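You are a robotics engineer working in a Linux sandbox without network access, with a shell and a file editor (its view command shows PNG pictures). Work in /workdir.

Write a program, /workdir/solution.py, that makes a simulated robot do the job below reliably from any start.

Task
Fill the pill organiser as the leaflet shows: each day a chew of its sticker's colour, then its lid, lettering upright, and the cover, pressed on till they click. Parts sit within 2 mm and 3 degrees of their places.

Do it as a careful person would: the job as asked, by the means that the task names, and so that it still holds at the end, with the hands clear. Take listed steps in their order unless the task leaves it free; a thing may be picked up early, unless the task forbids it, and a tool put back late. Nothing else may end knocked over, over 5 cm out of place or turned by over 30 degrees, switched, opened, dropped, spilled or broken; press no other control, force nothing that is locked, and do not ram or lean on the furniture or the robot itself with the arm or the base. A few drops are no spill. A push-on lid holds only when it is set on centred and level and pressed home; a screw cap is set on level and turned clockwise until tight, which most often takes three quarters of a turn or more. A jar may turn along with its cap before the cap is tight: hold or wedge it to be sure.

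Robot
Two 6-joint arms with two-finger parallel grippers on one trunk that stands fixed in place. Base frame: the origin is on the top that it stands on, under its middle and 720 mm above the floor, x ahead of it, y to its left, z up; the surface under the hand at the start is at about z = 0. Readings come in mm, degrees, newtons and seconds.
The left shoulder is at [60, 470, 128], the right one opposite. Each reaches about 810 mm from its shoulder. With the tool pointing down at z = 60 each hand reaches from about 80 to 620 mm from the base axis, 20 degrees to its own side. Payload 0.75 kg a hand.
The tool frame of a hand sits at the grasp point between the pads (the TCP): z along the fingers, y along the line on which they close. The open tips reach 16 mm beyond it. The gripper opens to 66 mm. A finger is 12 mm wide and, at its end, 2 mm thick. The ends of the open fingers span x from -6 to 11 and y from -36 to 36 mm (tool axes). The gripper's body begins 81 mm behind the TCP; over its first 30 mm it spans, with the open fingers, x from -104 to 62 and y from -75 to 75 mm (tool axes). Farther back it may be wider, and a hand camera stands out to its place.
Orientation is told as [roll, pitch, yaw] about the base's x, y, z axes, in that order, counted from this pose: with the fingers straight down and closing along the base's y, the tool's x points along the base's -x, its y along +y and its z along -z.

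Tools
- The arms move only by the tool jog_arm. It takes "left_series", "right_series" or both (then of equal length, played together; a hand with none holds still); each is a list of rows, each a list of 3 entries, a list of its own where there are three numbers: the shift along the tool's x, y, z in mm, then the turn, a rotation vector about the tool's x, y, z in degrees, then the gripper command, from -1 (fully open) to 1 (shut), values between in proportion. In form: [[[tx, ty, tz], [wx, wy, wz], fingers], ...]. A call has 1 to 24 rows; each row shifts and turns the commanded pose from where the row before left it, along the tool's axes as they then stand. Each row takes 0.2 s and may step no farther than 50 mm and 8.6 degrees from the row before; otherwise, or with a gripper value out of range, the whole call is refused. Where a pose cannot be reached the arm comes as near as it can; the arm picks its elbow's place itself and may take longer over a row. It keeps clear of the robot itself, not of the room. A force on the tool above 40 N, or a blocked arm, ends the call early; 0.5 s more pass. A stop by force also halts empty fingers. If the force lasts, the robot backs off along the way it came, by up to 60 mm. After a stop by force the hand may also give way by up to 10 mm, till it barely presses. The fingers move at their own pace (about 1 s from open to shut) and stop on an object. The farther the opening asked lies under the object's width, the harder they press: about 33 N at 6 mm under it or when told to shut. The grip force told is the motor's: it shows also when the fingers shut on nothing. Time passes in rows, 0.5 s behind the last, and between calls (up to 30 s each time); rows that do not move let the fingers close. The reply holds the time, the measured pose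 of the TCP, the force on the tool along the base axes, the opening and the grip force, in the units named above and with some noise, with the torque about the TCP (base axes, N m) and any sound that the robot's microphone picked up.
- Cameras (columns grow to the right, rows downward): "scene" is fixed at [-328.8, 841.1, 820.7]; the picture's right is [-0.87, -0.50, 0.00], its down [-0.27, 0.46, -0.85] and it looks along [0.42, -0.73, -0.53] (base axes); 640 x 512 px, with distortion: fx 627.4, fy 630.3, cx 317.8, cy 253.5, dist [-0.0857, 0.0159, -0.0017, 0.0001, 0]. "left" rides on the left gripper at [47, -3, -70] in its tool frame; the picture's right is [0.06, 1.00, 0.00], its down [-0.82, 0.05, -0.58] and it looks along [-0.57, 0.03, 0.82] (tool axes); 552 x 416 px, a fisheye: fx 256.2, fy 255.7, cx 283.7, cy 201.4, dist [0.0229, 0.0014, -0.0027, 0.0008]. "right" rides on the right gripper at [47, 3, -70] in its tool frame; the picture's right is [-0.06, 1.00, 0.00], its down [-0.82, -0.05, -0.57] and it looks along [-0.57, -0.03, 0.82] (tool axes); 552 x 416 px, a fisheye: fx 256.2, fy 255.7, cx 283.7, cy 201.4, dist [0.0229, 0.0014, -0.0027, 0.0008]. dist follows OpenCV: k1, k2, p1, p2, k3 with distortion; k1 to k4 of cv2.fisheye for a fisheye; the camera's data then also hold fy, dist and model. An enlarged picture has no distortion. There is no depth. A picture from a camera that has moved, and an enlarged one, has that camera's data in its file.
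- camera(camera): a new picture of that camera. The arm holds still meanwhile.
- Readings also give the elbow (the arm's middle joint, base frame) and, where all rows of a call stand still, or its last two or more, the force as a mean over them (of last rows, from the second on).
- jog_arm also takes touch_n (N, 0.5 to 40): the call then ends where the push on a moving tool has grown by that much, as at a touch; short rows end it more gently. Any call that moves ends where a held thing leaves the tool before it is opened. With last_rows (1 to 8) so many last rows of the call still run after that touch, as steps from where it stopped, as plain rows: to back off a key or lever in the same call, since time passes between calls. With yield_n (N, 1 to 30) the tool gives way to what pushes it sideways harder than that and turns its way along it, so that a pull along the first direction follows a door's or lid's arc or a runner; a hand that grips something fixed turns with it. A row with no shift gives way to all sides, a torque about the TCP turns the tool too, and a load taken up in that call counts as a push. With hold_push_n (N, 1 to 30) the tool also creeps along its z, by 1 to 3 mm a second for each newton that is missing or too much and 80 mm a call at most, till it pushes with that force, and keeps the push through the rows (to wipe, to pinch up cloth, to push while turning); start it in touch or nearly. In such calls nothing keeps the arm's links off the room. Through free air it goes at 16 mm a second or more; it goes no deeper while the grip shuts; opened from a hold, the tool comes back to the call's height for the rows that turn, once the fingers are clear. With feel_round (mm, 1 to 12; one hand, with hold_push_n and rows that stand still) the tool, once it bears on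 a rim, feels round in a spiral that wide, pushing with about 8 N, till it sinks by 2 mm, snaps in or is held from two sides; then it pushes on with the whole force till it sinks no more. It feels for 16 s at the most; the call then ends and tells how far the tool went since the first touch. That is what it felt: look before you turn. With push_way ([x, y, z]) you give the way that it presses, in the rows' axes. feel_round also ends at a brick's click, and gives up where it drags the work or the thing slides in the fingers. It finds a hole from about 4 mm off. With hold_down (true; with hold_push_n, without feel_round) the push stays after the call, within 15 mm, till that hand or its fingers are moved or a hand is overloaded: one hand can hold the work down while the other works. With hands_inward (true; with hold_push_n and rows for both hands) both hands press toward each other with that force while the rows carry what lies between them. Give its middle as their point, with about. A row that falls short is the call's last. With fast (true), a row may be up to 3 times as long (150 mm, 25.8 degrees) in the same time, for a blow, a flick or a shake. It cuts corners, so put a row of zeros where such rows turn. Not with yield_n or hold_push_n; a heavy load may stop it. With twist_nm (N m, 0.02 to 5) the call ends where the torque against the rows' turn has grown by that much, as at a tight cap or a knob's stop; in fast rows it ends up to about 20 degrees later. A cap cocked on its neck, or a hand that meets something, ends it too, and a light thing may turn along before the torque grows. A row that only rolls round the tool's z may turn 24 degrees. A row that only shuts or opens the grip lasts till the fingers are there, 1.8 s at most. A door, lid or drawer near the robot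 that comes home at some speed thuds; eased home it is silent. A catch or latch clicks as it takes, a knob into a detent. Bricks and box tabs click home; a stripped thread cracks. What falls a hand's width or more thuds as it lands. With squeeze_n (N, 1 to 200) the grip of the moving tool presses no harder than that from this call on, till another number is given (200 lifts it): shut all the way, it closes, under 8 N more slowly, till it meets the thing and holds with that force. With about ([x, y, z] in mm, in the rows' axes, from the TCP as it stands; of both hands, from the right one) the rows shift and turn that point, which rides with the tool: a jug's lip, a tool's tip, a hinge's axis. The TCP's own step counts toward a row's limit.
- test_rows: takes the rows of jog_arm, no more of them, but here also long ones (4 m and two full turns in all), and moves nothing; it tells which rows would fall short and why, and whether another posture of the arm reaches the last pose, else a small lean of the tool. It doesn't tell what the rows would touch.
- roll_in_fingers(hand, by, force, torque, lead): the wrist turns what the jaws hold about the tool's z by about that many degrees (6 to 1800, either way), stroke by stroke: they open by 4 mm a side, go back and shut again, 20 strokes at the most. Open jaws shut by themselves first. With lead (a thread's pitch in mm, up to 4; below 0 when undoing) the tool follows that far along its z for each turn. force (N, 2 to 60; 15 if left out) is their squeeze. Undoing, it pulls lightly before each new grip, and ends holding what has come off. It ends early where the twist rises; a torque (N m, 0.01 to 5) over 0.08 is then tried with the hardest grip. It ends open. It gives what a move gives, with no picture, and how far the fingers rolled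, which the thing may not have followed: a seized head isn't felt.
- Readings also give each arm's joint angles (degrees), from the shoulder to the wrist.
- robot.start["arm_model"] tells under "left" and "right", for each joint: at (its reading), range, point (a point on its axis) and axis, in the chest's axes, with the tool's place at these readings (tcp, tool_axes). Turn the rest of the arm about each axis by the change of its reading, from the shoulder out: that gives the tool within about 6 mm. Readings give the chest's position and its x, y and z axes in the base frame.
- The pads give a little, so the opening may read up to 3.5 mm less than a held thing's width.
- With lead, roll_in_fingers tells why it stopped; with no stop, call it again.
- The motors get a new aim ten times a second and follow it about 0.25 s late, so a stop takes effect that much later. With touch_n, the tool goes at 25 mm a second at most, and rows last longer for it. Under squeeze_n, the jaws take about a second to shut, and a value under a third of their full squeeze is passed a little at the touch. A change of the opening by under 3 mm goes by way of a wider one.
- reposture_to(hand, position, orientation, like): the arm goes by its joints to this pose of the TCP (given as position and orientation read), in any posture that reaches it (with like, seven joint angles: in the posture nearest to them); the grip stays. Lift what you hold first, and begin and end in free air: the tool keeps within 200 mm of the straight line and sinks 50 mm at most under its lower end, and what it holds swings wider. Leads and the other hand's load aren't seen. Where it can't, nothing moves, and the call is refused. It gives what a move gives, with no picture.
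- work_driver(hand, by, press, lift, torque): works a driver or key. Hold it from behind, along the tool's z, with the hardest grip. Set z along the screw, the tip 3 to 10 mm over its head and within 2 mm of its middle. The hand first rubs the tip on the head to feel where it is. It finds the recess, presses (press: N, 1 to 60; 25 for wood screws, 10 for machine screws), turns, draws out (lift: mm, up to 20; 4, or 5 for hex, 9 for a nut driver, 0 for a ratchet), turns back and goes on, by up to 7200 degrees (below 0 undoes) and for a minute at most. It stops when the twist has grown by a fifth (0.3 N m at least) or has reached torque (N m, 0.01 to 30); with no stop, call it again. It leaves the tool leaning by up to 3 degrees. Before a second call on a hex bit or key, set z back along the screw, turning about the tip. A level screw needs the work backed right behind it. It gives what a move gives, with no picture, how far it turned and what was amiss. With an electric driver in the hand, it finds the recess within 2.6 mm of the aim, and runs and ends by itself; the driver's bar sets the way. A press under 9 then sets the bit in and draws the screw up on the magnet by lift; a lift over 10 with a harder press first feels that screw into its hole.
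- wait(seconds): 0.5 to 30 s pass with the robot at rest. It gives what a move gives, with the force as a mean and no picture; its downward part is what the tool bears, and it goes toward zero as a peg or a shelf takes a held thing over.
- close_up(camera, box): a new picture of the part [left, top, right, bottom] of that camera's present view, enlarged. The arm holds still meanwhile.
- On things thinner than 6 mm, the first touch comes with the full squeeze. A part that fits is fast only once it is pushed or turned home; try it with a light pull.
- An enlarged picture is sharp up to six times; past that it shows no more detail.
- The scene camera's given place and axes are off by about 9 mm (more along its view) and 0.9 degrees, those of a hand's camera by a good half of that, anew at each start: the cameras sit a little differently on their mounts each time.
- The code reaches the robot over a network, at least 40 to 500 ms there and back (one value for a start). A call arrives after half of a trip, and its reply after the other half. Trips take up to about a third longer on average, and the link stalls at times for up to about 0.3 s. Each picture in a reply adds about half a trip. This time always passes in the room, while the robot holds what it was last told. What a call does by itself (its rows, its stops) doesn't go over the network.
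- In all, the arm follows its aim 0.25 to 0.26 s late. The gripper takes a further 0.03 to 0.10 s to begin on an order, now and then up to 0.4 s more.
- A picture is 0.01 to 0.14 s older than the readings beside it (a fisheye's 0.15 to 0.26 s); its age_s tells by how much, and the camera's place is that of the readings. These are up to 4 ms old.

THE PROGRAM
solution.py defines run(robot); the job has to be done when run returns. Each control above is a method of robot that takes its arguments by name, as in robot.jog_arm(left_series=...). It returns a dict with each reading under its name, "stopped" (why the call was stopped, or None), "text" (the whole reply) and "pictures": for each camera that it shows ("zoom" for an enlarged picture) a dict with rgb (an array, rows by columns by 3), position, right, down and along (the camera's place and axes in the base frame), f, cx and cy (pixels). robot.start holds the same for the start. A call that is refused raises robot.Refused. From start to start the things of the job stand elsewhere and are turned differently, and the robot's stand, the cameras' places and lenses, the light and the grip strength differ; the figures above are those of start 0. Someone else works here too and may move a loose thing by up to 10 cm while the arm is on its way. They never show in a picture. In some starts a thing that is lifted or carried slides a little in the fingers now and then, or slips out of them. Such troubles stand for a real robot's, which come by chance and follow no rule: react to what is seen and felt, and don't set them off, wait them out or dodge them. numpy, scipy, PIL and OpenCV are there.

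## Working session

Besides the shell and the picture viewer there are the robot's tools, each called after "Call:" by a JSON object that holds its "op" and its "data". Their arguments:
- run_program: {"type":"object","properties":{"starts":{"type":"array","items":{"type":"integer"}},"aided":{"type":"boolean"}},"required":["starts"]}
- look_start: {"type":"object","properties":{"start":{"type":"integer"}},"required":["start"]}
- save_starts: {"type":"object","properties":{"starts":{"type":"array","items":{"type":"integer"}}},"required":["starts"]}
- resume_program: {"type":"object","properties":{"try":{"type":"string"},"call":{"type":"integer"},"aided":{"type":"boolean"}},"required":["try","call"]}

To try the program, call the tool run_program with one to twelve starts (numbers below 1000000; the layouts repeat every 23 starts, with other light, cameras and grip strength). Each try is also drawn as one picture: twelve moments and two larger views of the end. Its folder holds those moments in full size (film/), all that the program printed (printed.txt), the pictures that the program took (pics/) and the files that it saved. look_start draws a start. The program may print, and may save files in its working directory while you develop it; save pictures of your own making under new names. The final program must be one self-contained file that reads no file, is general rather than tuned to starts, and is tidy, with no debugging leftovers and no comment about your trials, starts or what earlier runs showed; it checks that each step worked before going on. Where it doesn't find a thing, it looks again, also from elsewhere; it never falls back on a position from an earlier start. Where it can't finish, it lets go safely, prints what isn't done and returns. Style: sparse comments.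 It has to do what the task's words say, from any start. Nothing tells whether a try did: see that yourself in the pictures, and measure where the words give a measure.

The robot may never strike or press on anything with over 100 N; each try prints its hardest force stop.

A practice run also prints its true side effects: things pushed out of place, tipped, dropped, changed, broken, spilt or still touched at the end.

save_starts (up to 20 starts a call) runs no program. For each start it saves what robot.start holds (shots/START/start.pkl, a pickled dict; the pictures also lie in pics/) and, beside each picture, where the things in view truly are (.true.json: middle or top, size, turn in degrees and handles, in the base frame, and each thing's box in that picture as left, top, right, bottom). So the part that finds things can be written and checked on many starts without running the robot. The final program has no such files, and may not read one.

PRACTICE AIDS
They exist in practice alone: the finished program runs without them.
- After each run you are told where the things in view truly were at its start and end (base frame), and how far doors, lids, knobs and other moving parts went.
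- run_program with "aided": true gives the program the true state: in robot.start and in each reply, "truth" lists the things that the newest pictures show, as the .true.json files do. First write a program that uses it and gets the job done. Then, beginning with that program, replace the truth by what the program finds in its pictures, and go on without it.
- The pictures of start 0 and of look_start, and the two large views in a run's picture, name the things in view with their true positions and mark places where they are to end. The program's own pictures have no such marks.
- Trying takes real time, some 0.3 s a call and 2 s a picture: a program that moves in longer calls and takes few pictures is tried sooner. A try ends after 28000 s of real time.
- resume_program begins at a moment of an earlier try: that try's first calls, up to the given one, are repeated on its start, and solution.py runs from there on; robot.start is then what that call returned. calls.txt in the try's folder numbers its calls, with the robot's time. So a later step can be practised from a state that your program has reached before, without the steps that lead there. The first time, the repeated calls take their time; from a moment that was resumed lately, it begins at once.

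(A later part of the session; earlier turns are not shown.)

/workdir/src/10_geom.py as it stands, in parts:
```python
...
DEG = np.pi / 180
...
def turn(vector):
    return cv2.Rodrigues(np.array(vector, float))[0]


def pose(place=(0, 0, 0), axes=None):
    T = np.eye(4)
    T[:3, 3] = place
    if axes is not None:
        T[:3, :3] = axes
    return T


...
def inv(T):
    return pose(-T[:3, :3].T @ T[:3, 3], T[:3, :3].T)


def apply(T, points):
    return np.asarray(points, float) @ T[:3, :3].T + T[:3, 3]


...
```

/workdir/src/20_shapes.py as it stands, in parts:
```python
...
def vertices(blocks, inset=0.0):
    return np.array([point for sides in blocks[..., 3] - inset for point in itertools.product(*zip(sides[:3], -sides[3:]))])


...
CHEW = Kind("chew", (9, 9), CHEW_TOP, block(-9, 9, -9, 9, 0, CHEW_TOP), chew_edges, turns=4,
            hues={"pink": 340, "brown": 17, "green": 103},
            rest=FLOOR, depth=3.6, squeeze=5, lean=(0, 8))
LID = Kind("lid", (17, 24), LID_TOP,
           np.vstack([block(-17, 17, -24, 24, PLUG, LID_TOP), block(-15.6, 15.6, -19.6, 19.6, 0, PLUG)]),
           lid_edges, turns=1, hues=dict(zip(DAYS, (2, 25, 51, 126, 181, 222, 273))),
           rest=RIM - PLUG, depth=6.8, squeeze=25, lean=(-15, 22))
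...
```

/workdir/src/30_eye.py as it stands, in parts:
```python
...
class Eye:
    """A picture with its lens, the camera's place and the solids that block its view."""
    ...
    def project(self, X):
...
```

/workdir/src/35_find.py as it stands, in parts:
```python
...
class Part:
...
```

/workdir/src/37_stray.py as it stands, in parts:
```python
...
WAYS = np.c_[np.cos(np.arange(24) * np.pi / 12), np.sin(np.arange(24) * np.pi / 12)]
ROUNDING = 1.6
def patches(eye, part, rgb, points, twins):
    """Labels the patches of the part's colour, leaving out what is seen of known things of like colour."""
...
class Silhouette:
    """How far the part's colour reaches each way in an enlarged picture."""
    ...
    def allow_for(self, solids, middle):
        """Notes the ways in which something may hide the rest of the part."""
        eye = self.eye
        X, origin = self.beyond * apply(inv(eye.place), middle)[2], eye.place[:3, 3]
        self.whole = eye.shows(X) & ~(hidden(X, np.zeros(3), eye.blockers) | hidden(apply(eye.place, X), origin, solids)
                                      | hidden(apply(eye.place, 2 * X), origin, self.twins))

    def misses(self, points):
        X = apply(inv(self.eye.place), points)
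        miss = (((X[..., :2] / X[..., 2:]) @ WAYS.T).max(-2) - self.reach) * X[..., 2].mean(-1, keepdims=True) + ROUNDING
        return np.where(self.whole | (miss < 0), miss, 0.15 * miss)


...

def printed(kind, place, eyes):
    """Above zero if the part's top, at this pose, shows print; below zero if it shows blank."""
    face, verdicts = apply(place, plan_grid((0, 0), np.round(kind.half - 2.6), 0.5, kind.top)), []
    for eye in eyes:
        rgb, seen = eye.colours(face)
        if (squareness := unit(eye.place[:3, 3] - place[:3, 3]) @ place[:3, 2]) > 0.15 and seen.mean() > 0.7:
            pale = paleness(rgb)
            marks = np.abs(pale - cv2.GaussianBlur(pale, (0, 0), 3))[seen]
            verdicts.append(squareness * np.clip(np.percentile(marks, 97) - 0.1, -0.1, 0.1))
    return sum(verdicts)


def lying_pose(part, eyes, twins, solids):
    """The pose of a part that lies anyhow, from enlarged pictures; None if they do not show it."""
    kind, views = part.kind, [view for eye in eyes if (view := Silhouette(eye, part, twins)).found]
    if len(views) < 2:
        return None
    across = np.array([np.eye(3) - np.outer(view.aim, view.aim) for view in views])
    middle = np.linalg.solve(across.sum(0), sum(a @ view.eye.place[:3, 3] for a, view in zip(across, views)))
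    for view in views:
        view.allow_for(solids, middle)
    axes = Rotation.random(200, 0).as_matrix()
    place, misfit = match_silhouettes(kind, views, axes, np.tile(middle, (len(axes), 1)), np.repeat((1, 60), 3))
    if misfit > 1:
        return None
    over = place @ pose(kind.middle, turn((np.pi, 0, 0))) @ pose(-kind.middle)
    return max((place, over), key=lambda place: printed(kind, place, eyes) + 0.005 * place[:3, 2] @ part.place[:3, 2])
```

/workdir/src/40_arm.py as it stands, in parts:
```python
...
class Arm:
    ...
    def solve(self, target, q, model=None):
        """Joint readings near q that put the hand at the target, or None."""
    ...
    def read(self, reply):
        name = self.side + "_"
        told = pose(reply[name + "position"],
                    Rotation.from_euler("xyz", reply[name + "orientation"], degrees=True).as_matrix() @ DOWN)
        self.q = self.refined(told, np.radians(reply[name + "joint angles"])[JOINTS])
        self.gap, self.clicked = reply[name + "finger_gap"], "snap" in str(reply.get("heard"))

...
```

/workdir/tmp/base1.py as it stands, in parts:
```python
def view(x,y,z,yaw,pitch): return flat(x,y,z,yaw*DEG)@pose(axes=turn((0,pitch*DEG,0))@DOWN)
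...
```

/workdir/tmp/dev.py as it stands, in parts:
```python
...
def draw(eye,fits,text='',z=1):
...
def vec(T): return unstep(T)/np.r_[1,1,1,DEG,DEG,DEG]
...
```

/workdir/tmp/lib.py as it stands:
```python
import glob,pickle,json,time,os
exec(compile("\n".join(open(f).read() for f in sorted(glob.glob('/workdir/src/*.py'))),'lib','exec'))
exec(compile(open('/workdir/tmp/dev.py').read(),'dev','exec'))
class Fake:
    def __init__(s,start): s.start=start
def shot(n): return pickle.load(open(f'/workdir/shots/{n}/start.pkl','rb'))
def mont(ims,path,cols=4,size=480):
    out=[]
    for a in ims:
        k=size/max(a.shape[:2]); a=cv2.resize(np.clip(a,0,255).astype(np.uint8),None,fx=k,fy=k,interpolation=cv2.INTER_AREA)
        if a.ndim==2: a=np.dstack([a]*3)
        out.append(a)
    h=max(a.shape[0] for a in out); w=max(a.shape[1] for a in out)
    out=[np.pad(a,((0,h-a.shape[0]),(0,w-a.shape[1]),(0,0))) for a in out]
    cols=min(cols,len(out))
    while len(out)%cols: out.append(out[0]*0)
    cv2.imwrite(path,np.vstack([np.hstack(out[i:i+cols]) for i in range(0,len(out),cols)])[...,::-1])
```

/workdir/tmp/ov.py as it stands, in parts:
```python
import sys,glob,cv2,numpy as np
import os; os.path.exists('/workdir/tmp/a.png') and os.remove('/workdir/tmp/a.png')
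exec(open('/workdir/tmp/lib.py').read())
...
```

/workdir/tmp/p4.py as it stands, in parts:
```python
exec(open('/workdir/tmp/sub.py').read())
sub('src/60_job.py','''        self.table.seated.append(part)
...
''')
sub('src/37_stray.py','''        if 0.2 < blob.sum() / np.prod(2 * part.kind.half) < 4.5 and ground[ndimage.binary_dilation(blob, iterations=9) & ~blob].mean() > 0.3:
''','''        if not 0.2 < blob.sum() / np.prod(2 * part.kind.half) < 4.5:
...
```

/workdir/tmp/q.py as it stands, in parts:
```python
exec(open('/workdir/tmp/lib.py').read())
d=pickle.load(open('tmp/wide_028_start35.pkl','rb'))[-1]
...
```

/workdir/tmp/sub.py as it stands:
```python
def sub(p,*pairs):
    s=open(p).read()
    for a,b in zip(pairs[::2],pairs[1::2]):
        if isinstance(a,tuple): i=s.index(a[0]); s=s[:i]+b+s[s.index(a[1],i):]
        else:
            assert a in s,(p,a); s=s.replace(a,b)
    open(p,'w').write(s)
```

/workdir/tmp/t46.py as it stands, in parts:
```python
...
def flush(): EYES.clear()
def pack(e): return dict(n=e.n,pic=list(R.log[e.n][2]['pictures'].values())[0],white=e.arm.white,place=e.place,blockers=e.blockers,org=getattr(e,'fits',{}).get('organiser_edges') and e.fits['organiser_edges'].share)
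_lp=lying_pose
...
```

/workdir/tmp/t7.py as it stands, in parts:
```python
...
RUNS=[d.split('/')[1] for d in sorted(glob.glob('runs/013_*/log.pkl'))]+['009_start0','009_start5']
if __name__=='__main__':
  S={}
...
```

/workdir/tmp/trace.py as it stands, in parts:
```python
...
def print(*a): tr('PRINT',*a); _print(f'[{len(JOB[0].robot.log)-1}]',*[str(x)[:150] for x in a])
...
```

```bash
cd /workdir && head -45 runs/030_start7/trace.txt | cut -c1-900; head -30 runs/029_start7/trace.txt | cut -c1-900
```

```text
[0] TOUR 1
[5]   FINGERS right 1.0 [-4.3  0.2 -7.3 -0.3 -0.2  0.2]
[28]   FINGERS left 1.0 [ 2.1 -0.1  6.   0.   0.3 -0.1]
[43]   org True 0.68 735 [-0.   0.1  0.2  0.  -0.1  0. ]
[43]   org True 0.98 836 [ 0.2 -0.4 -0.5  0.2  1.1 -0.1]
[43]   org True 0.91 992 [-0.   0.1 -0.4 -0.   0.4 -0. ]
[43]   org True 0.97 685 [-0.2 -0.3  0.1  0.3 -0.2 -0.1]
[43]   org True 0.96 367 [ 0.4  0.1 -1.4  0.1  0.6  0. ]
[43]   org True 1.00 687 [ 0.6 -0.5  1.6  0.   0.1  0.1]
[43]   org True 0.98 366 [-0.3  0.1  0.   0.   0.   0.1]
[43]   org True 0.29 95 [-0.4  2.4  3.2 -0.6 -2.6  0.2]
[43]   org False 0.14 159 [-1.  -1.5 -9.7  2.6  0.5 -0.3]
[43]   org False 0.37 361 [ -0.8  -7.7 -10.6  -3.4  -1.2   0.3]
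[43]   org True 0.36 228 [-4.2 10.5  0.2 -0.6  2.2 -3. ]
[43]   org True 0.65 506 [-0.4 -5.2  4.4  1.2  3.2  0. ]
[43]   org False 0.48 40 [ 2.7  0.6 -2.2 -0.2  0.2  0.1]
[43] SURVEY [ 310.6 -187.4    0.     0.     0.     1.1] ['pink', 'brown', 'pink', 'green', 'brown', 'pink', 'green'] [('green chew', 281, 28, 1.37), ('Wednesday lid', 325, -396, 0.67), ('Sunday lid', 337, -518, 0.52), ('Saturday lid', 121, -176, 0.71), ('pink chew', 365, 78, 0.73), ('brown chew', 444, 51, 0.57), ('green chew', 181, -55, 0.83), ('Monday lid', 211, -407, 0.66), ('Friday lid', 479, -506, 0.28), ('Thursday lid', 259, -509, 0.64), ('pink chew', 228, 44, 1.2), ('pink chew', 353, 62, 0.67), ('Tuesday lid', 180, -145, 0.24), ('pink chew', 182, -250, 0.12), ('green chew', 168, -100, 0.12), ('pink chew', 214, -3, 0.21), ('green chew', 265, -15, 0.22), ('clear cover', 408, -208, 0.95)]
[43] PLAN brown chew left (np.False_, 8) [ 444.1   51.9 -143.1] -> [140.  20.   0.   0.]
[48]   measure brown chew 0.34 40 [ 4.3  4.1  1.2  0.  -0.   2.1]
[48] PRINT Trying again: the brown chew is not where it was
[50] PLAN brown chew left (np.False_, 0) [ 436.4   43.9 -142.1] -> [140.  20.   0.   0.]
[55]   measure brown chew 0.44 62 [-0.2  3.2 -0.4  0.1 -0.2  0.6]
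[55] PRINT Trying again: the brown chew is not where it was
[57] PLAN brown chew left (np.False_, 0) [436.1  44.3  36.9] -> [140.  20.   0.   0.]
[61]   MOVED brown chew False [436.1  44.3  36.9]
[61] TOUR 2
[102] PLAN brown chew right (np.False_, 0) [158.4 -47.2 -71.6] -> [ 321.3 -115.2    9.    91.1]
[106]   MOVED brown chew True [169.9 -49.6 -69.4]
[106] PLAN brown chew right (np.False_, 0) [ 169.9  -49.6 -159.4] -> [ 321.3 -115.2    9.    91.1]
[112]   measure brown chew 0.98 119 [ 0.2  0.3 -2.2 -0.6  0.1  0.6]
[114]   measure brown chew 1.00 124 [-0.2 -0.2  1.2 -0.2  0.  -0.2]
[115]   settle 1.33
[117]   settle 0.4
[118]   measure brown chew 1.00 124 [ 0.6 -0.1 -0.4  0.1 -0.  -0.3]
[119]   fingers 0.0 gap 17.4 moved [-0.6  0.6  0.2 -0.3 -0.1 -0.1] elbow 97
[119]   grip brown chew 17.4 [ 0.1  0.  -0.6  0.  -0.2  0. ]
[120] INJECT brown chew [230.9 -70.4  70.8]
[122]   fingers 0.0 gap 0.0 moved [-0.3 -0.2  2.1 -0.  -0.2  0.2] elbow 90
[122] PRINT Trying again: slipped out (injected)
[123]   fingers 3.2 gap 4.1 moved [-0.2  0.5  0.2 -0.1 -0.1 -0. ] elbow 90
[131]   org False 0.85 37 [ 0.   0.   0.1 -0.1  0.1  0. ]
[135]   org False 0.92 30 [-0.1  0.1  0.2  0.  -0.2  0. ]
[138]   org False 0.96 30 [-0.2 -0.2  0.7 -0.1 -0.1  0. ]
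[138]   silhouettes 3 1.04
[138] EXAMINE brown chew [216.6 -94.4  12. ] None [('iron chew', [228.0, -95.0, 9.0], 90)]
[0] TOUR 1
[5]   FINGERS right 1.0 [-4.3  0.2 -7.3 -0.3 -0.2  0.2]
[28]   FINGERS left 1.0 [ 2.  -0.1  6.   0.   0.3 -0.1]
[43]   org True 0.69 736 [ 0.   0.1  0.3  0.1 -0.1  0. ]
[43]   org True 0.98 844 [ 0.1 -0.5 -0.9  0.1  1.3 -0.1]
[43]   org True 0.90 982 [-0.   0.1 -0.2  0.   0.2  0. ]
[43]   org True 0.97 686 [-0.4 -0.2  0.6  0.3 -0.4  0.1]
[43]   org True 0.94 366 [ 0.5  0.  -1.  -0.   0.6  0. ]
[43]   org True 1.00 685 [ 0.6 -0.4  1.8 -0.1 -0.   0.1]
[43]   org True 0.97 317 [-0.5  0.2 -0.1  0.1  0.1  0.1]
[43]   org False 0.27 95 [-0.5  1.   1.   0.4  0.3  0.4]
[43]   org True 0.68 595 [-0.   0.2  0.1  0.1  0.2 -0. ]
[43]   org True 0.99 932 [-0.   1.2  1.1  0.5 -0.1 -0.1]
[43]   org True 0.89 707 [ 1.3 -3.6 -3.7 -0.2  0.8 -0.1]
[43]   org True 0.72 612 [ 0.7 -4.6 -4.3  0.2  1.4 -0.1]
[43]   org True 0.90 78 [ 0.1 -0.   0.  -0.  -0.   0. ]
[43] SURVEY [ 316.4 -190.5    0.     0.     0.    -0.1] ['pink', 'brown', 'pink', 'green', 'brown', 'pink', 'green'] [('pink chew', 257, 41, 1.7), ('green chew', 301, 26, 1.91), ('Wednesday lid', 327, -400, 0.67), ('Sunday lid', 336, -521, 0.51), ('Saturday lid', 127, -175, 0.71), ('pink chew', 195, -241, 0.53), ('pink chew', 378, 66, 0.84), ('brown chew', 459, 54, 0.7), ('brown chew', 178, -50, 0.9), ('Tuesday lid', 192, -142, 0.66), ('green chew', 216, -41, 1.22), ('Monday lid', 213, -408, 0.66), ('Friday lid', 479, -512, 0.28), ('Thursday lid', 258, -511, 0.63), ('clear cover', 412, -212, 0.98)]
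[43] PLAN brown chew right (np.False_, 0) [178.7 -50.3 -69.4] -> [ 328.6 -118.5    9.    89.9]
[49]   measure brown chew 0.94 110 [ 0.8 -0.1 -3.2 -0.9  0.3  1. ]
[51]   measure brown chew 1.00 124 [-0.7  0.1  1.5  0.   0.3  0. ]
[53]   settle 0.64
[62]   settle 0.46
[63]   measure brown chew 1.00 124 [-0.   0.2  0.2 -0.  -0.  -0.3]
[64]   fingers 0.0 gap 17.4 moved [-0.3  0.2 -0.1 -0.  -0.1 -0.1] elbow 97
[64]   grip brown chew 17.4 [-0.5  0.  -0.4  0.   0.2  0. ]
[65] INJECT brown chew [228.3 -71.1  68.9]
[67]   fingers 0.0 gap 0.0 moved [ 0.1 -0.1  1.1  0.   0.1  0.1] elbow 89
[67] PRINT Trying again: slipped out (injected)
[68]   fingers 3.2 gap 4.1 moved [-0.3  0.6  0.3 -0.2 -0.1  0.1] elbow 90
[71] PRINT Stopped: Expected axis specification to be a non-empty string of upto 3 characters, got ZYZY
```

```bash
cd /workdir && cat > tmp/t47.py <<'EOF'
exec(open('/workdir/tmp/lib.py').read())
import sys
def unpack(d):
    e=Eye({**d['pic'],'rgb':cv2.imdecode(d['pic']['rgb'],1)}); e.rgb/=d['white']; e.place=d['place']; e.blockers=d['blockers']; e.n=d['n']; return e
KIND={'chew':CHEW,'lid':LID}
def cases(run):
    for c in pickle.load(open(f'/workdir/tmp/ex_{run}.pkl','rb')):
        c['eyes']=[unpack(d) for d in c['eyes']]; c['part']=Part(KIND[c['kind']],c['name'],c['before']); yield c
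if __name__=='__main__':
  ims=[]
  for a in sys.argv[1:]:
    run,k=a.split(':'); c=list(cases(run))[int(k)]
    for e in c['eyes']:
        pixels = np.moveaxis(np.indices(e.size[::-1])[::-1], 0, -1)
        rays = np.dstack([(pixels - e.centre) / e.focal, np.ones(pixels.shape[:2])])
        L=patches(e,c['part'],e.rgb,apply(e.place,400*rays),c['twins'])
        im=draw(e,[],f'{run} {e.n}')
        cs,_=cv2.findContours((L>0).astype(np.uint8),cv2.RETR_LIST,cv2.CHAIN_APPROX_NONE); cv2.drawContours(im,cs,-1,(0,255,255),1)
        if c['found'] is not None:
            for p in e.project(apply(inv(e.place)@c['found'],vertices(c['part'].kind.solid))): cv2.circle(im,(int(p[0]),int(p[1])),2,(255,0,0),-1)
        h=im.shape[0]; m=h//6; ims.append(im[m:-m,m:-m])
  mont(ims,'/workdir/tmp/a.png',3,400)
EOF
python3 tmp/t47.py 030_start3:0 030_start3:1 030_start6:0 030_start12:0
```

```text
(no output)
```

View /workdir/tmp/a.png

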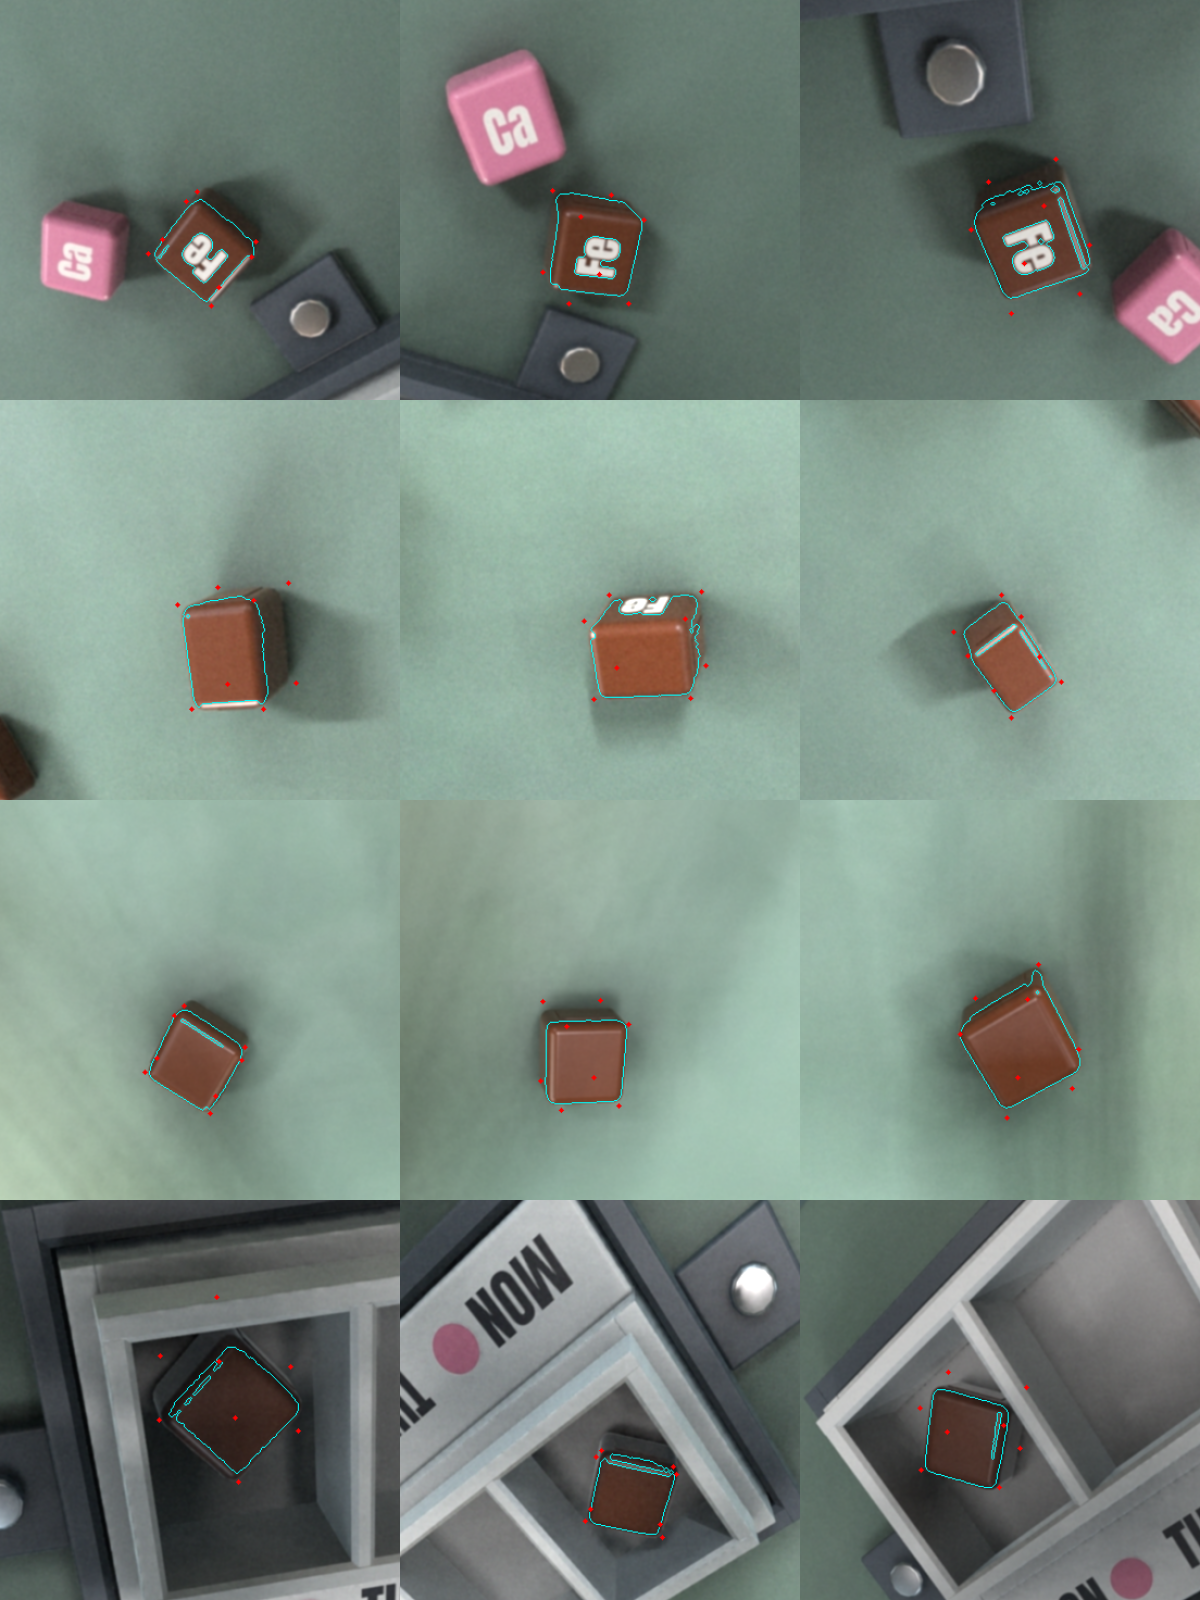

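```bash
cd /workdir && python3 - <<'EOF'
exec(open('/workdir/tmp/sub.py').read())
sub('src/37_stray.py',
('    def misses(self, points):','def printed'),'''    def misses(self, points, upper, shift):
        """The colour covers the upper face, but only as much of the sides as is well lit."""
        X = apply(inv(self.eye.place), points)
        beyond = ((X[..., :2] / X[..., 2:]) @ WAYS.T - self.reach) * X[..., 2:] + ROUNDING + (shift @ WAYS.T)[:, None]
        whole, face = beyond.max(1), np.where(upper[..., None], beyond, -np.inf).max(1)
        return whole.clip(None, 0) + np.where(self.whole, 1, 0.15) * face.clip(0) + 0.03 * whole


def match_silhouettes(kind, views, axes, middles, stiffness, floor=0.0):
    """From each first guess, moves the part's shape into the silhouettes. Gives the best pose and its misfit."""
    shape, shifts = vertices(kind.solid, ROUNDING) - kind.middle, np.zeros((len(axes), 2 * len(views)))

    def misses(axes, middles, shifts):
        points = shape @ axes.transpose(0, 2, 1) + middles[:, None]
        lowest = np.sort(points[..., 2], 1)[:, :4] - ROUNDING - floor
        return np.hstack([view.misses(points, upper, shifts[:, 2 * k:2 * k + 2]) for k, view in enumerate(views)]
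                         + [SH * shifts, GR * lowest, 3 * (lowest + 1.5).clip(None, 0)])

    for width in np.geomspace(4, 0.7, 16):
        up = axes[:, 2] * (np.abs(axes[:, 2]) == np.abs(axes[:, 2]).max(1, keepdims=True))
        upper = (up @ shape.T > 0) & (np.arange(len(shape)) < 8)
        miss, size = misses(axes, middles, shifts), 6 + shifts.shape[1]
        slope = np.stack([(misses(axes @ turn(d[3:6]), middles + d[:3], shifts + d[6:]) - miss) * 1e3 for d in 1e-3 * np.eye(size)], 1)
        weighted = slope / (1 + (miss[:, None] / width) ** 2)
        damping = np.diag(np.r_[stiffness, np.ones(size - 6)])
        v = np.linalg.solve(weighted @ slope.transpose(0, 2, 1) + damping, -weighted @ miss[..., None])[..., 0]
        axes, middles, shifts = axes @ Rotation.from_rotvec(v[:, 3:6]).as_matrix(), middles + v[:, :3], shifts + v[:, 6:]
    misfit = np.log1p(misses(axes, middles, shifts) ** 2).sum(1) / len(views) / len(WAYS)
    best = misfit.argmin(); DBG[:]=axes,misfit,shifts[best]
    return pose(middles[best], axes[best]) @ pose(-kind.middle), misfit[best]


SH,GR,DBG=0.7,0.5,[]
''',"def lying_pose(part, eyes, twins, solids):","def lying_pose(part, eyes, twins, solids, floor=0.0):","np.repeat((1, 60), 3))","np.repeat((1, 60), 3), floor)")
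EOF
cat > tmp/t48.py <<'EOF'
import sys
A=sys.argv[1:]; exec(open('/workdir/tmp/t47.py').read().split("if __name__")[0])
SH,GR=float(A[1]),float(A[2]); np.set_printoptions(precision=2)
for run in A[0].split(','):
  for k,c in enumerate(cases(run)):
    if not c['eyes']: continue
    t0=time.time(); part=c['part']; DBG[:]=[]
    r=lying_pose(part,c['eyes'],c['twins'],c['solids'],9 if run.endswith('t12') else 0)
    if not DBG: print(run,k,'not seen'); continue
    if r is None: print(run,k,None,DBG[1].min()); continue
    m=apply(r,part.kind.middle); t=min(c['truth'],key=lambda t:np.linalg.norm(t['centre']-m),default=dict(centre=m*0))
    best=DBG[0][DBG[1].argmin()]; other=DBG[1][np.abs(DBG[0][:,:,2]@best[:,2])<.7].min()
    print(run,k,'misfit %.2f other %.2f'%(DBG[1].min(),other),'tilt',round(np.degrees(np.arccos(r[2,2]))),t.get('tilt'),'err',m-t['centre'],'shift',DBG[2],'print %.3f'%printed(part.kind,r,c['eyes']),round(time.time()-t0,1))
EOF
python3 tmp/t48.py 030_start3,030_start7 0.7 0.5 > tmp/o1.txt & python3 tmp/t48.py 030_start6,030_start12 0.7 0.5; wait; cat tmp/o1.txt
```

```text
030_start6 0 misfit 0.06 other 0.14 tilt 176 180 err [-0.65  3.14 -0.72] shift [-0.4  -0.43 -0.03  0.27 -0.04  0.04] print 0.000 0.3
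030_start6 1 misfit 0.03 other 0.41 tilt 92 90 err [ 0.52  2.14 -0.29] shift [-0.17 -0.47 -0.23  0.47  0.24 -0.05] print 0.010 0.3
030_start6 2 misfit 0.04 other 0.15 tilt 2 0 err [-0.    1.94 -0.42] shift [-0.14 -0.62 -0.38  0.37  0.22  0.02] print 0.253 0.3
030_start6 3 misfit 0.03 other 0.34 tilt 92 90 err [ 1.19  1.35 -0.22] shift [ 0.06 -0.4  -0.24  0.09  0.57  0.19] print 0.007 0.3
030_start6 4 misfit 0.04 other 0.15 tilt 2 0 err [ 0.37  2.13 -0.41] shift [-0.07 -0.74 -0.26  0.58  0.33 -0.18] print 0.255 0.3
030_start6 5 misfit 0.04 other 0.32 tilt 87 90 err [ 0.5   2.15 -0.35] shift [ 0.3  -0.19 -0.09 -0.05  0.31  0.12] print 0.013 0.3
030_start6 6 misfit 0.04 other 0.16 tilt 2 0 err [ 0.08  1.41 -0.39] shift [-0.16 -0.83 -0.31  0.43  0.15 -0.23] print 0.269 0.3
030_start6 7 misfit 0.04 other 0.36 tilt 93 90 err [ 0.15  1.46 -0.36] shift [ 0.11 -0.13 -0.01  0.15  0.38 -0.  ] print 0.003 0.3
030_start6 8 misfit 0.03 other 0.15 tilt 2 0 err [ 0.45  1.07 -0.34] shift [ 0.43 -0.32 -0.09 -0.03  0.63  0.22] print 0.255 0.3
030_start6 9 misfit 0.03 other 0.17 tilt 2 0 err [ 0.12  1.48 -0.33] shift [ 0.38 -0.25 -0.09 -0.1   0.44  0.15] print 0.261 0.3
030_start6 10 misfit 0.03 other 0.28 tilt 87 90 err [ 0.28  1.26 -0.22] shift [ 0.07 -0.13 -0.37  0.21  0.43  0.21] print 0.010 0.3
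030_start6 11 misfit 0.04 other 0.15 tilt 2 0 err [ 0.55  1.13 -0.32] shift [ 0.2  -0.19 -0.03  0.23  0.6   0.09] print 0.240 0.3
030_start6 12 misfit 0.03 other 0.30 tilt 87 90 err [ 0.49  1.29 -0.21] shift [-0.11 -0.14 -0.33  0.2   0.23  0.05] print 0.012 0.3
030_start6 13 misfit 0.04 other 0.15 tilt 2 0 err [ 0.71  1.9  -0.33] shift [-0.29 -0.52 -0.25  0.59  0.3   0.  ] print 0.261 0.3
030_start6 14 misfit 0.03 other 0.18 tilt 2 0 err [ 1.03  1.52 -0.21] shift [ 0.37 -0.12  0.13  0.29  0.95  0.08] print 0.280 0.3
030_start6 15 misfit 0.04 other 0.25 tilt 93 90 err [ 0.96  1.93 -0.31] shift [-0.18 -0.73 -0.65  0.19  0.27 -0.02] print 0.012 0.3
030_start6 16 misfit 0.03 other 0.14 tilt 2 0 err [ 0.52  1.47 -0.26] shift [ 0.23 -0.21 -0.11  0.21  0.68  0.16] print 0.243 0.3
030_start6 17 misfit 0.03 other 0.15 tilt 3 0 err [ 0.58  1.49 -0.36] shift [ 0.31 -0.58 -0.32 -0.2   0.47  0.31] print 0.243 0.3
030_start12 0 misfit 0.19 other 0.24 tilt 101 180 err [-2.23 -3.41  1.37] shift [ 0.17 -0.85  0.09 -0.76  0.03  0.25] print -0.014 0.3
030_start12 1 misfit 0.26 other 0.27 tilt 62 180 err [-3.7  -1.58  2.39] shift [ 0.13 -0.43 -0.11 -0.39  0.12 -0.12] print 0.042 0.3
030_start12 2 misfit 0.29 other 0.33 tilt 99 180 err [-2.53 -3.07  1.45] shift [ 0.86 -0.97  0.08 -0.5   0.11  0.46] print -0.007 0.3
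030_start12 3 misfit 0.25 other 0.28 tilt 95 180 err [-2.64 -2.74  1.27] shift [ 0.28 -0.93 -0.07 -0.37  0.2   0.18] print -0.009 0.3
030_start12 4 misfit 0.29 other 0.32 tilt 98 180 err [-3.28 -2.99  1.52] shift [ 0.52 -1.04  0.06 -0.7   0.28  0.22] print -0.007 0.3
030_start12 5 misfit 0.20 other 0.24 tilt 58 180 err [-4.96 -1.95  2.44] shift [-0.11 -0.66 -0.02 -0.23  0.44  0.  ] print 0.055 0.3
030_start12 6 misfit 0.19 other 0.20 tilt 84 180 err [-3.64 -3.71  1.5 ] shift [ 0.3  -0.8   0.1  -0.41  0.42  0.23] print 0.025 0.3
030_start12 7 misfit 0.22 other 0.26 tilt 59 180 err [-4.62 -1.56  2.45] shift [-0.41 -0.81 -0.14 -0.08  0.54 -0.07] print 0.066 0.4
030_start12 8 misfit 0.23 other 0.25 tilt 61 180 err [-5.33 -1.9   2.47] shift [-0.46 -1.1  -0.25 -0.09  0.58 -0.1 ] print 0.039 0.3
030_start12 9 misfit 0.23 other 0.26 tilt 61 180 err [-4.33 -1.12  2.58] shift [-0.24 -0.87 -0.08 -0.21  0.52 -0.04] print 0.059 0.4
030_start12 10 misfit 0.23 other 0.25 tilt 90 180 err [-2.91 -2.6   2.09] shift [ 0.37 -1.01 -0.32 -0.39  0.26  0.09] print -0.005 0.3
030_start12 11 misfit 0.20 other 0.22 tilt 85 180 err [-3.78 -3.48  1.39] shift [ 0.2  -0.87 -0.11 -0.56  0.23  0.05] print 0.006 0.3
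030_start3 0 misfit 0.11 other 0.15 tilt 4 0 err [ 0.71 -1.91 -0.82] shift [ 0.23 -0.02  0.13 -0.67 -0.07 -0.41] print 0.278 0.3
030_start3 1 misfit 0.06 other 0.30 tilt 96 90 err [ 0.54 -2.22 -0.84] shift [ 0.21 -0.11  0.6  -0.19 -0.19 -0.32] print 0.012 0.3
030_start3 2 misfit 0.07 other 0.18 tilt 4 0 err [ 0.4  -1.82 -0.51] shift [ 0.   -0.07  0.19  0.03  0.12 -0.23] print 0.280 0.3
030_start3 3 misfit 0.08 other 0.36 tilt 85 90 err [-0.3  -1.69 -0.47] shift [ 0.09  0.01  0.25 -0.12 -0.09 -0.1 ] print 0.018 0.3
030_start3 4 misfit 0.10 other 0.17 tilt 4 0 err [ 0.02 -2.08 -0.83] shift [ 0.09 -0.03  0.35 -0.84 -0.23 -0.79] print 0.278 0.3
030_start3 5 misfit 0.10 other 0.25 tilt 85 90 err [-0.21 -1.31 -0.73] shift [ 0.25 -0.45  0.52 -0.31 -0.17 -0.43] print 0.011 0.3
030_start3 6 misfit 0.09 other 0.18 tilt 4 0 err [-0.28 -1.44 -0.81] shift [ 0.24  0.04  0.7  -0.16 -0.08 -0.63] print 0.279 0.3
030_start3 7 misfit 0.10 other 0.26 tilt 86 90 err [-0.57 -1.14 -0.78] shift [ 0.3  -0.44  0.58 -0.2  -0.05 -0.66] print 0.017 0.3
030_start3 8 misfit 0.07 other 0.19 tilt 4 0 err [ 0.22 -2.24 -0.79] shift [ 0.28 -0.51  0.77 -0.26 -0.01 -0.38] print 0.278 0.3
030_start3 9 misfit 0.07 other 0.19 tilt 5 0 err [-0.01 -2.14 -0.8 ] shift [-0.08 -0.29  0.54 -0.28 -0.35 -0.56] print 0.277 0.3
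030_start3 10 misfit 0.06 other 0.17 tilt 5 0 err [-0.52 -1.48 -0.81] shift [ 0.18 -0.15  0.63 -0.19 -0.24 -0.31] print 0.278 0.3
030_start3 11 misfit 0.07 other 0.19 tilt 4 0 err [ 0.24 -1.97 -0.82] shift [ 0.24 -0.5   0.76 -0.3  -0.01 -0.42] print 0.278 0.3
030_start3 12 misfit 0.07 other 0.17 tilt 5 0 err [ 0.27 -2.13 -0.74] shift [ 0.18 -0.26  0.54 -0.5  -0.14 -0.44] print 0.277 0.3
030_start3 13 misfit 0.07 other 0.18 tilt 4 0 err [-0.31 -1.86 -0.83] shift [ 0.05 -0.34  0.53 -0.18 -0.09 -0.5 ] print 0.278 0.3
030_start3 14 misfit 0.06 other 0.18 tilt 4 0 err [-0.11 -1.86 -0.81] shift [ 0.21 -0.4   0.59 -0.4  -0.16 -0.3 ] print 0.278 0.3
030_start3 15 misfit 0.06 other 0.36 tilt 86 90 err [-0.08 -2.54 -0.7 ] shift [ 0.06 -0.33  0.67 -0.36 -0.33 -0.44] print 0.016 0.3
030_start3 16 misfit 0.07 other 0.16 tilt 5 0 err [-0.1  -1.86 -0.76] shift [ 0.14 -0.19  0.68 -0.24 -0.31 -0.38] print 0.279 0.3
030_start3 17 misfit 0.07 other 0.18 tilt 5 0 err [-0.49 -2.22 -0.72] shift [ 0.13  0.03  0.48 -0.69  0.07 -0.59] print 0.278 0.3
030_start7 0 misfit 0.16 other 0.49 tilt 87 90 err [-8.58  0.45 -0.68] shift [ 0.31 -0.29 -0.09 -0.41 -0.06 -0.16] print 0.015 0.4
030_start7 1 misfit 0.51 other 0.55 tilt 5 0 err [-12.15  -6.56  35.6 ] shift [ 9.4   2.    3.62 -2.09 -0.2   0.53] print 0.262 0.3
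030_start7 2 misfit 0.18 other 0.45 tilt 90 90 err [-9.01  0.38 -0.97] shift [ 0.18 -0.12  0.06 -0.08  0.01 -0.09] print 0.027 0.4
030_start7 3 not seen
030_start7 4 misfit 0.50 other 0.53 tilt 6 0 err [-12.56  -6.6   36.14] shift [ 9.39  2.5   3.5  -1.64 -0.06  0.76] print 0.244 0.3
030_start7 5 not seen
030_start7 6 not seen
030_start7 7 None 4.84757437948538
030_start7 8 None 5.3371116997402686
030_start7 9 misfit 0.19 other 0.49 tilt 89 90 err [-9.23  0.6  -0.82] shift [ 0.38 -0.11  0.06 -0.19 -0.08 -0.01] print 0.022 0.4
030_start7 10 misfit 0.19 other 0.47 tilt 91 90 err [-9.45  0.8  -0.96] shift [ 0.21 -0.06  0.03 -0.05  0.01  0.01] print 0.029 0.5
030_start7 11 misfit 0.65 other 0.70 tilt 84 0 err [-12.26  -8.45  36.7 ] shift [ 5.86  2.47  2.65 -3.42  0.61 -0.21] print 0.009 0.3
030_start7 12 misfit 0.60 other 0.68 tilt 101 0 err [-13.46 -10.51  40.78] shift [ 5.22  0.84  1.66 -4.98  0.52 -0.11] print 0.032 0.3
```

```bash
cd /workdir && cat > tmp/t49.py <<'EOF'
import sys
A=sys.argv[1:]; exec(open('/workdir/tmp/t47.py').read().split("if __name__")[0])
np.set_printoptions(precision=1)
c=list(cases('030_start12'))[0]; part=c['part']; kind=part.kind
views=[Silhouette(e,part,c['twins']) for e in c['eyes']]
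print(c['truth'],vec(c['organiser']))
mid=np.array([332,17,16.])
for v in views: v.allow_for(c['solids'],mid); print(v.whole*1)
axes=np.array([turn((0,0,a)) for a in np.arange(0,90,10)*DEG])
r,m=match_silhouettes(kind,views,axes,np.tile(mid,(len(axes),1)),np.repeat((1,60),3),9)
print(vec(r),m,DBG[2])
shape=vertices(kind.solid,ROUNDING); pts=apply(r,shape)[None]
for k,v in enumerate(views): print(v.misses(pts,(shape[:,2]>7)[None],DBG[2][None,2*k:2*k+2])[0])
EOF
python3 tmp/t49.py
```

```text
[{'name': 'calcium chew', 'centre': [485.0, -35.0, 7.0], 'size': [18.0, 18.0, 14.0], 'yaw': -35.0, 'tilt': 0, 'foot_top_z': [0.0, 14.0]}, {'name': 'iron chew', 'centre': [231.0, -191.0, 7.0], 'size': [18.0, 18.0, 14.0], 'yaw': -112.0, 'tilt': 0, 'foot_top_z': [0.0, 14.0]}, {'name': 'calcium chew', 'centre': [479.0, 150.0, 7.0], 'size': [18.0, 18.0, 14.0], 'yaw': 156.0, 'tilt': 0, 'foot_top_z': [0.0, 14.0]}, {'name': 'zinc chew', 'centre': [259.0, 152.0, 7.0], 'size': [18.0, 18.0, 14.0], 'yaw': 116.0, 'tilt': 0, 'foot_top_z': [0.0, 14.0]}, {'name': 'iron chew', 'centre': [334.0, 19.0, 16.0], 'size': [18.0, 18.0, 14.0], 'yaw': -49.0, 'tilt': 180, 'foot_top_z': [9.0, 23.0]}, {'name': 'calcium chew', 'centre': [186.0, 159.0, 7.0], 'size': [18.0, 18.0, 14.0], 'yaw': -52.0, 'tilt': 0, 'foot_top_z': [0.0, 14.0]}, {'name': 'zinc chew', 'centre': [178.0, -117.0, 7.0], 'size': [18.0, 18.0, 14.0], 'yaw': -145.0, 'tilt': 0, 'foot_top_z': [0.0, 14.0]}] [314.6 -92.1   0.    0.    0.   -0.4]
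[1 1 1 1 1 1 1 1 1 1 1 1 1 1 1 1 1 1 1 1 1 1 1 1]
[1 1 1 1 1 1 1 1 1 1 1 1 1 1 1 1 1 1 1 1 1 1 1 1]
[0 1 1 1 1 1 1 1 1 1 1 1 1 1 1 1 1 1 1 1 0 0 0 0]
[335.2  19.1  11.2   9.4 -27.1  37.6] 0.4875120746964659 [ 0.1  0.3  0.7  0.2  0.2 -0.3]
[ 0.4  0.1 -0.2 -0.6 -0.2  0.   0.4  0.8  1.3  2.   1.2  0.5  0.1  0.2  0.2  0.2  0.2  0.2  0.2  0.4  0.9  0.6  0.6  0.4]
[ 0.1  0.3  0.8  1.6  2.2  2.9  3.4  2.4 -0.3  0.1  0.2  0.3  0.5  0.   0.7  1.4  1.7  1.6  1.5  0.6  0.1  0.1  0.1  0.1]
[ 0.4  1.6  1.4  1.1  0.5  0.  -0.4  0.1  0.5  0.5  0.4  0.3  0.3  0.   0.   0.1  0.1  0.3  0.6  1.3  0.4  0.5  0.5  0.5]
```

```bash
cd /workdir && python3 - <<'EOF'
exec(open('/workdir/tmp/sub.py').read())
sub('src/37_stray.py',
"def misses(self, points, upper, shift):","def misses(self, points, upper, shift, fringe):",
"np.where(upper[..., None], beyond, -np.inf).max(1)\n","np.where(upper[..., None], beyond, -np.inf).max(1) - fringe\n",
"np.zeros((len(axes), 2 * len(views)))","np.zeros((len(axes), 2 * len(views) + 1))",
"shifts[:, 2 * k:2 * k + 2])","shifts[:, 2 * k:2 * k + 2], FR * shifts[:, -1:])",
"SH,GR,DBG=0.7,0.5,[]","SH,GR,FR,DBG=0.7,0.5,0.5,[]")
sub('tmp/t48.py',"SH,GR=float(A[1]),float(A[2])","SH,GR,FR=map(float,A[1:4])")
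sub('tmp/t49.py',"2*k:2*k+2])","2*k:2*k+2],FR*DBG[2][-1])")
EOF
python3 tmp/t49.py | tail -4; python3 tmp/t48.py 030_start3 0.7 0.5 0.5 | head -8 > tmp/o1.txt & python3 tmp/t48.py 030_start12 0.7 0.5 0.5; wait; cat tmp/o1.txt
```

```text
[331.2  16.    9.1  -0.4  -1.4  41. ] 0.03468852158199116 [ 0.2  0.2  0.1  0.1 -0.2  0.   3.4]
[0.  0.  0.  0.  0.  0.  0.  0.1 0.1 0.1 0.  0.  0.1 0.1 0.1 0.1 0.2 0.2 0.2 0.1 0.1 0.  0.  0. ]
[ 0.  -0.   0.   0.   0.   0.   0.   0.   0.   0.   0.   0.   0.   0.1  0.1  0.1  0.1  0.1  0.1  0.1  0.1  0.1  0.1  0. ]
[ 0.1  0.1  0.1  0.1  0.   0.   0.  -0.   0.   0.   0.  -0.  -0.  -0.   0.   0.   0.   0.   0.1  0.1  0.1  0.1  0.1  0.1]
030_start12 0 misfit 0.03 other 0.05 tilt 179 180 err [-2.94 -3.05  0.08] shift [ 0.24  0.19  0.12  0.08 -0.2   0.05  3.38] print 0.000 0.3
030_start12 1 misfit 0.05 other 0.05 tilt 179 180 err [-2.96 -3.77  0.14] shift [ 0.36  0.37  0.23 -0.01 -0.3   0.15  4.5 ] print 0.000 0.3
030_start12 2 misfit 0.05 other 0.05 tilt 179 180 err [-3.1  -3.16  0.14] shift [ 0.66  0.23  0.25 -0.02 -0.3   0.42  4.92] print 0.000 0.3
030_start12 3 misfit 0.04 other 0.04 tilt 179 180 err [-3.29 -3.21  0.09] shift [ 0.22  0.21  0.09  0.01 -0.25  0.11  4.46] print 0.000 0.3
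030_start12 4 misfit 0.05 other 0.05 tilt 179 180 err [-3.85 -3.25  0.08] shift [ 0.3   0.19  0.21 -0.02 -0.17  0.2   4.91] print 0.000 0.3
030_start12 5 misfit 0.04 other 0.05 tilt 179 180 err [-3.98 -3.99  0.12] shift [ 0.43  0.34  0.27 -0.07 -0.25  0.19  4.14] print 0.000 0.3
030_start12 6 misfit 0.04 other 0.05 tilt 179 180 err [-4.37 -3.51  0.11] shift [ 0.18  0.2   0.14  0.1  -0.28  0.16  3.52] print 0.000 0.3
030_start12 7 misfit 0.05 other 0.05 tilt 83 180 err [-2.69 -3.2   2.06] shift [ 0.18 -0.26  0.03  0.12 -0.03  0.52  3.31] print 0.037 0.3
030_start12 8 misfit 0.05 other 0.05 tilt 180 180 err [-4.53 -3.62  0.1 ] shift [ 0.24  0.23  0.04  0.07 -0.32  0.18  4.41] print 0.000 0.3
030_start12 9 misfit 0.05 other 0.05 tilt 180 180 err [-3.5  -3.06  0.12] shift [ 0.34  0.31  0.16  0.01 -0.34  0.19  4.51] print 0.000 0.3
030_start12 10 misfit 0.04 other 0.04 tilt 179 180 err [-4.16 -3.87  0.09] shift [ 0.15  0.24  0.15 -0.   -0.21  0.07  3.96] print 0.000 0.3
030_start12 11 misfit 0.04 other 0.05 tilt 179 180 err [-4.28 -3.36  0.06] shift [-0.02  0.2   0.05  0.03 -0.2  -0.02  3.45] print 0.000 0.3
030_start3 0 misfit 0.01 other 0.07 tilt 1 0 err [ 0.57 -1.79 -0.16] shift [ 0.12 -0.09  0.12 -0.28  0.12 -0.33  1.37] print 0.279 0.3
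030_start3 1 misfit 0.01 other 0.04 tilt 90 90 err [ 0.02 -2.04 -0.14] shift [ 0.13 -0.01  0.26 -0.05 -0.05 -0.29  1.08] print 0.021 0.3
030_start3 2 misfit 0.01 other 0.14 tilt 1 0 err [ 0.33 -1.97  0.02] shift [ 0.04  0.11  0.25  0.13  0.14 -0.07  1.24] print 0.280 0.3
030_start3 3 misfit 0.01 other 0.06 tilt 90 90 err [-0.48 -2.04  0.02] shift [ 0.16  0.13  0.27  0.    0.08 -0.07  1.22] print 0.014 0.3
030_start3 4 misfit 0.02 other 0.12 tilt 1 0 err [-0.07 -2.15 -0.12] shift [-0.01  0.16  0.39 -0.39 -0.08 -0.44  1.72] print 0.279 0.3
030_start3 5 misfit 0.01 other 0.05 tilt 91 90 err [-0.45 -1.79 -0.09] shift [ 0.23 -0.11  0.24 -0.06  0.09 -0.15  1.58] print 0.011 0.3
030_start3 6 misfit 0.01 other 0.13 tilt 1 0 err [-0.33 -1.55 -0.1 ] shift [ 0.12  0.15  0.44  0.08  0.07 -0.35  1.51] print 0.279 0.3
030_start3 7 misfit 0.02 other 0.05 tilt 91 90 err [-0.71 -1.58 -0.1 ] shift [ 0.28 -0.12  0.35  0.04  0.19 -0.29  1.64] print 0.018 0.3
```

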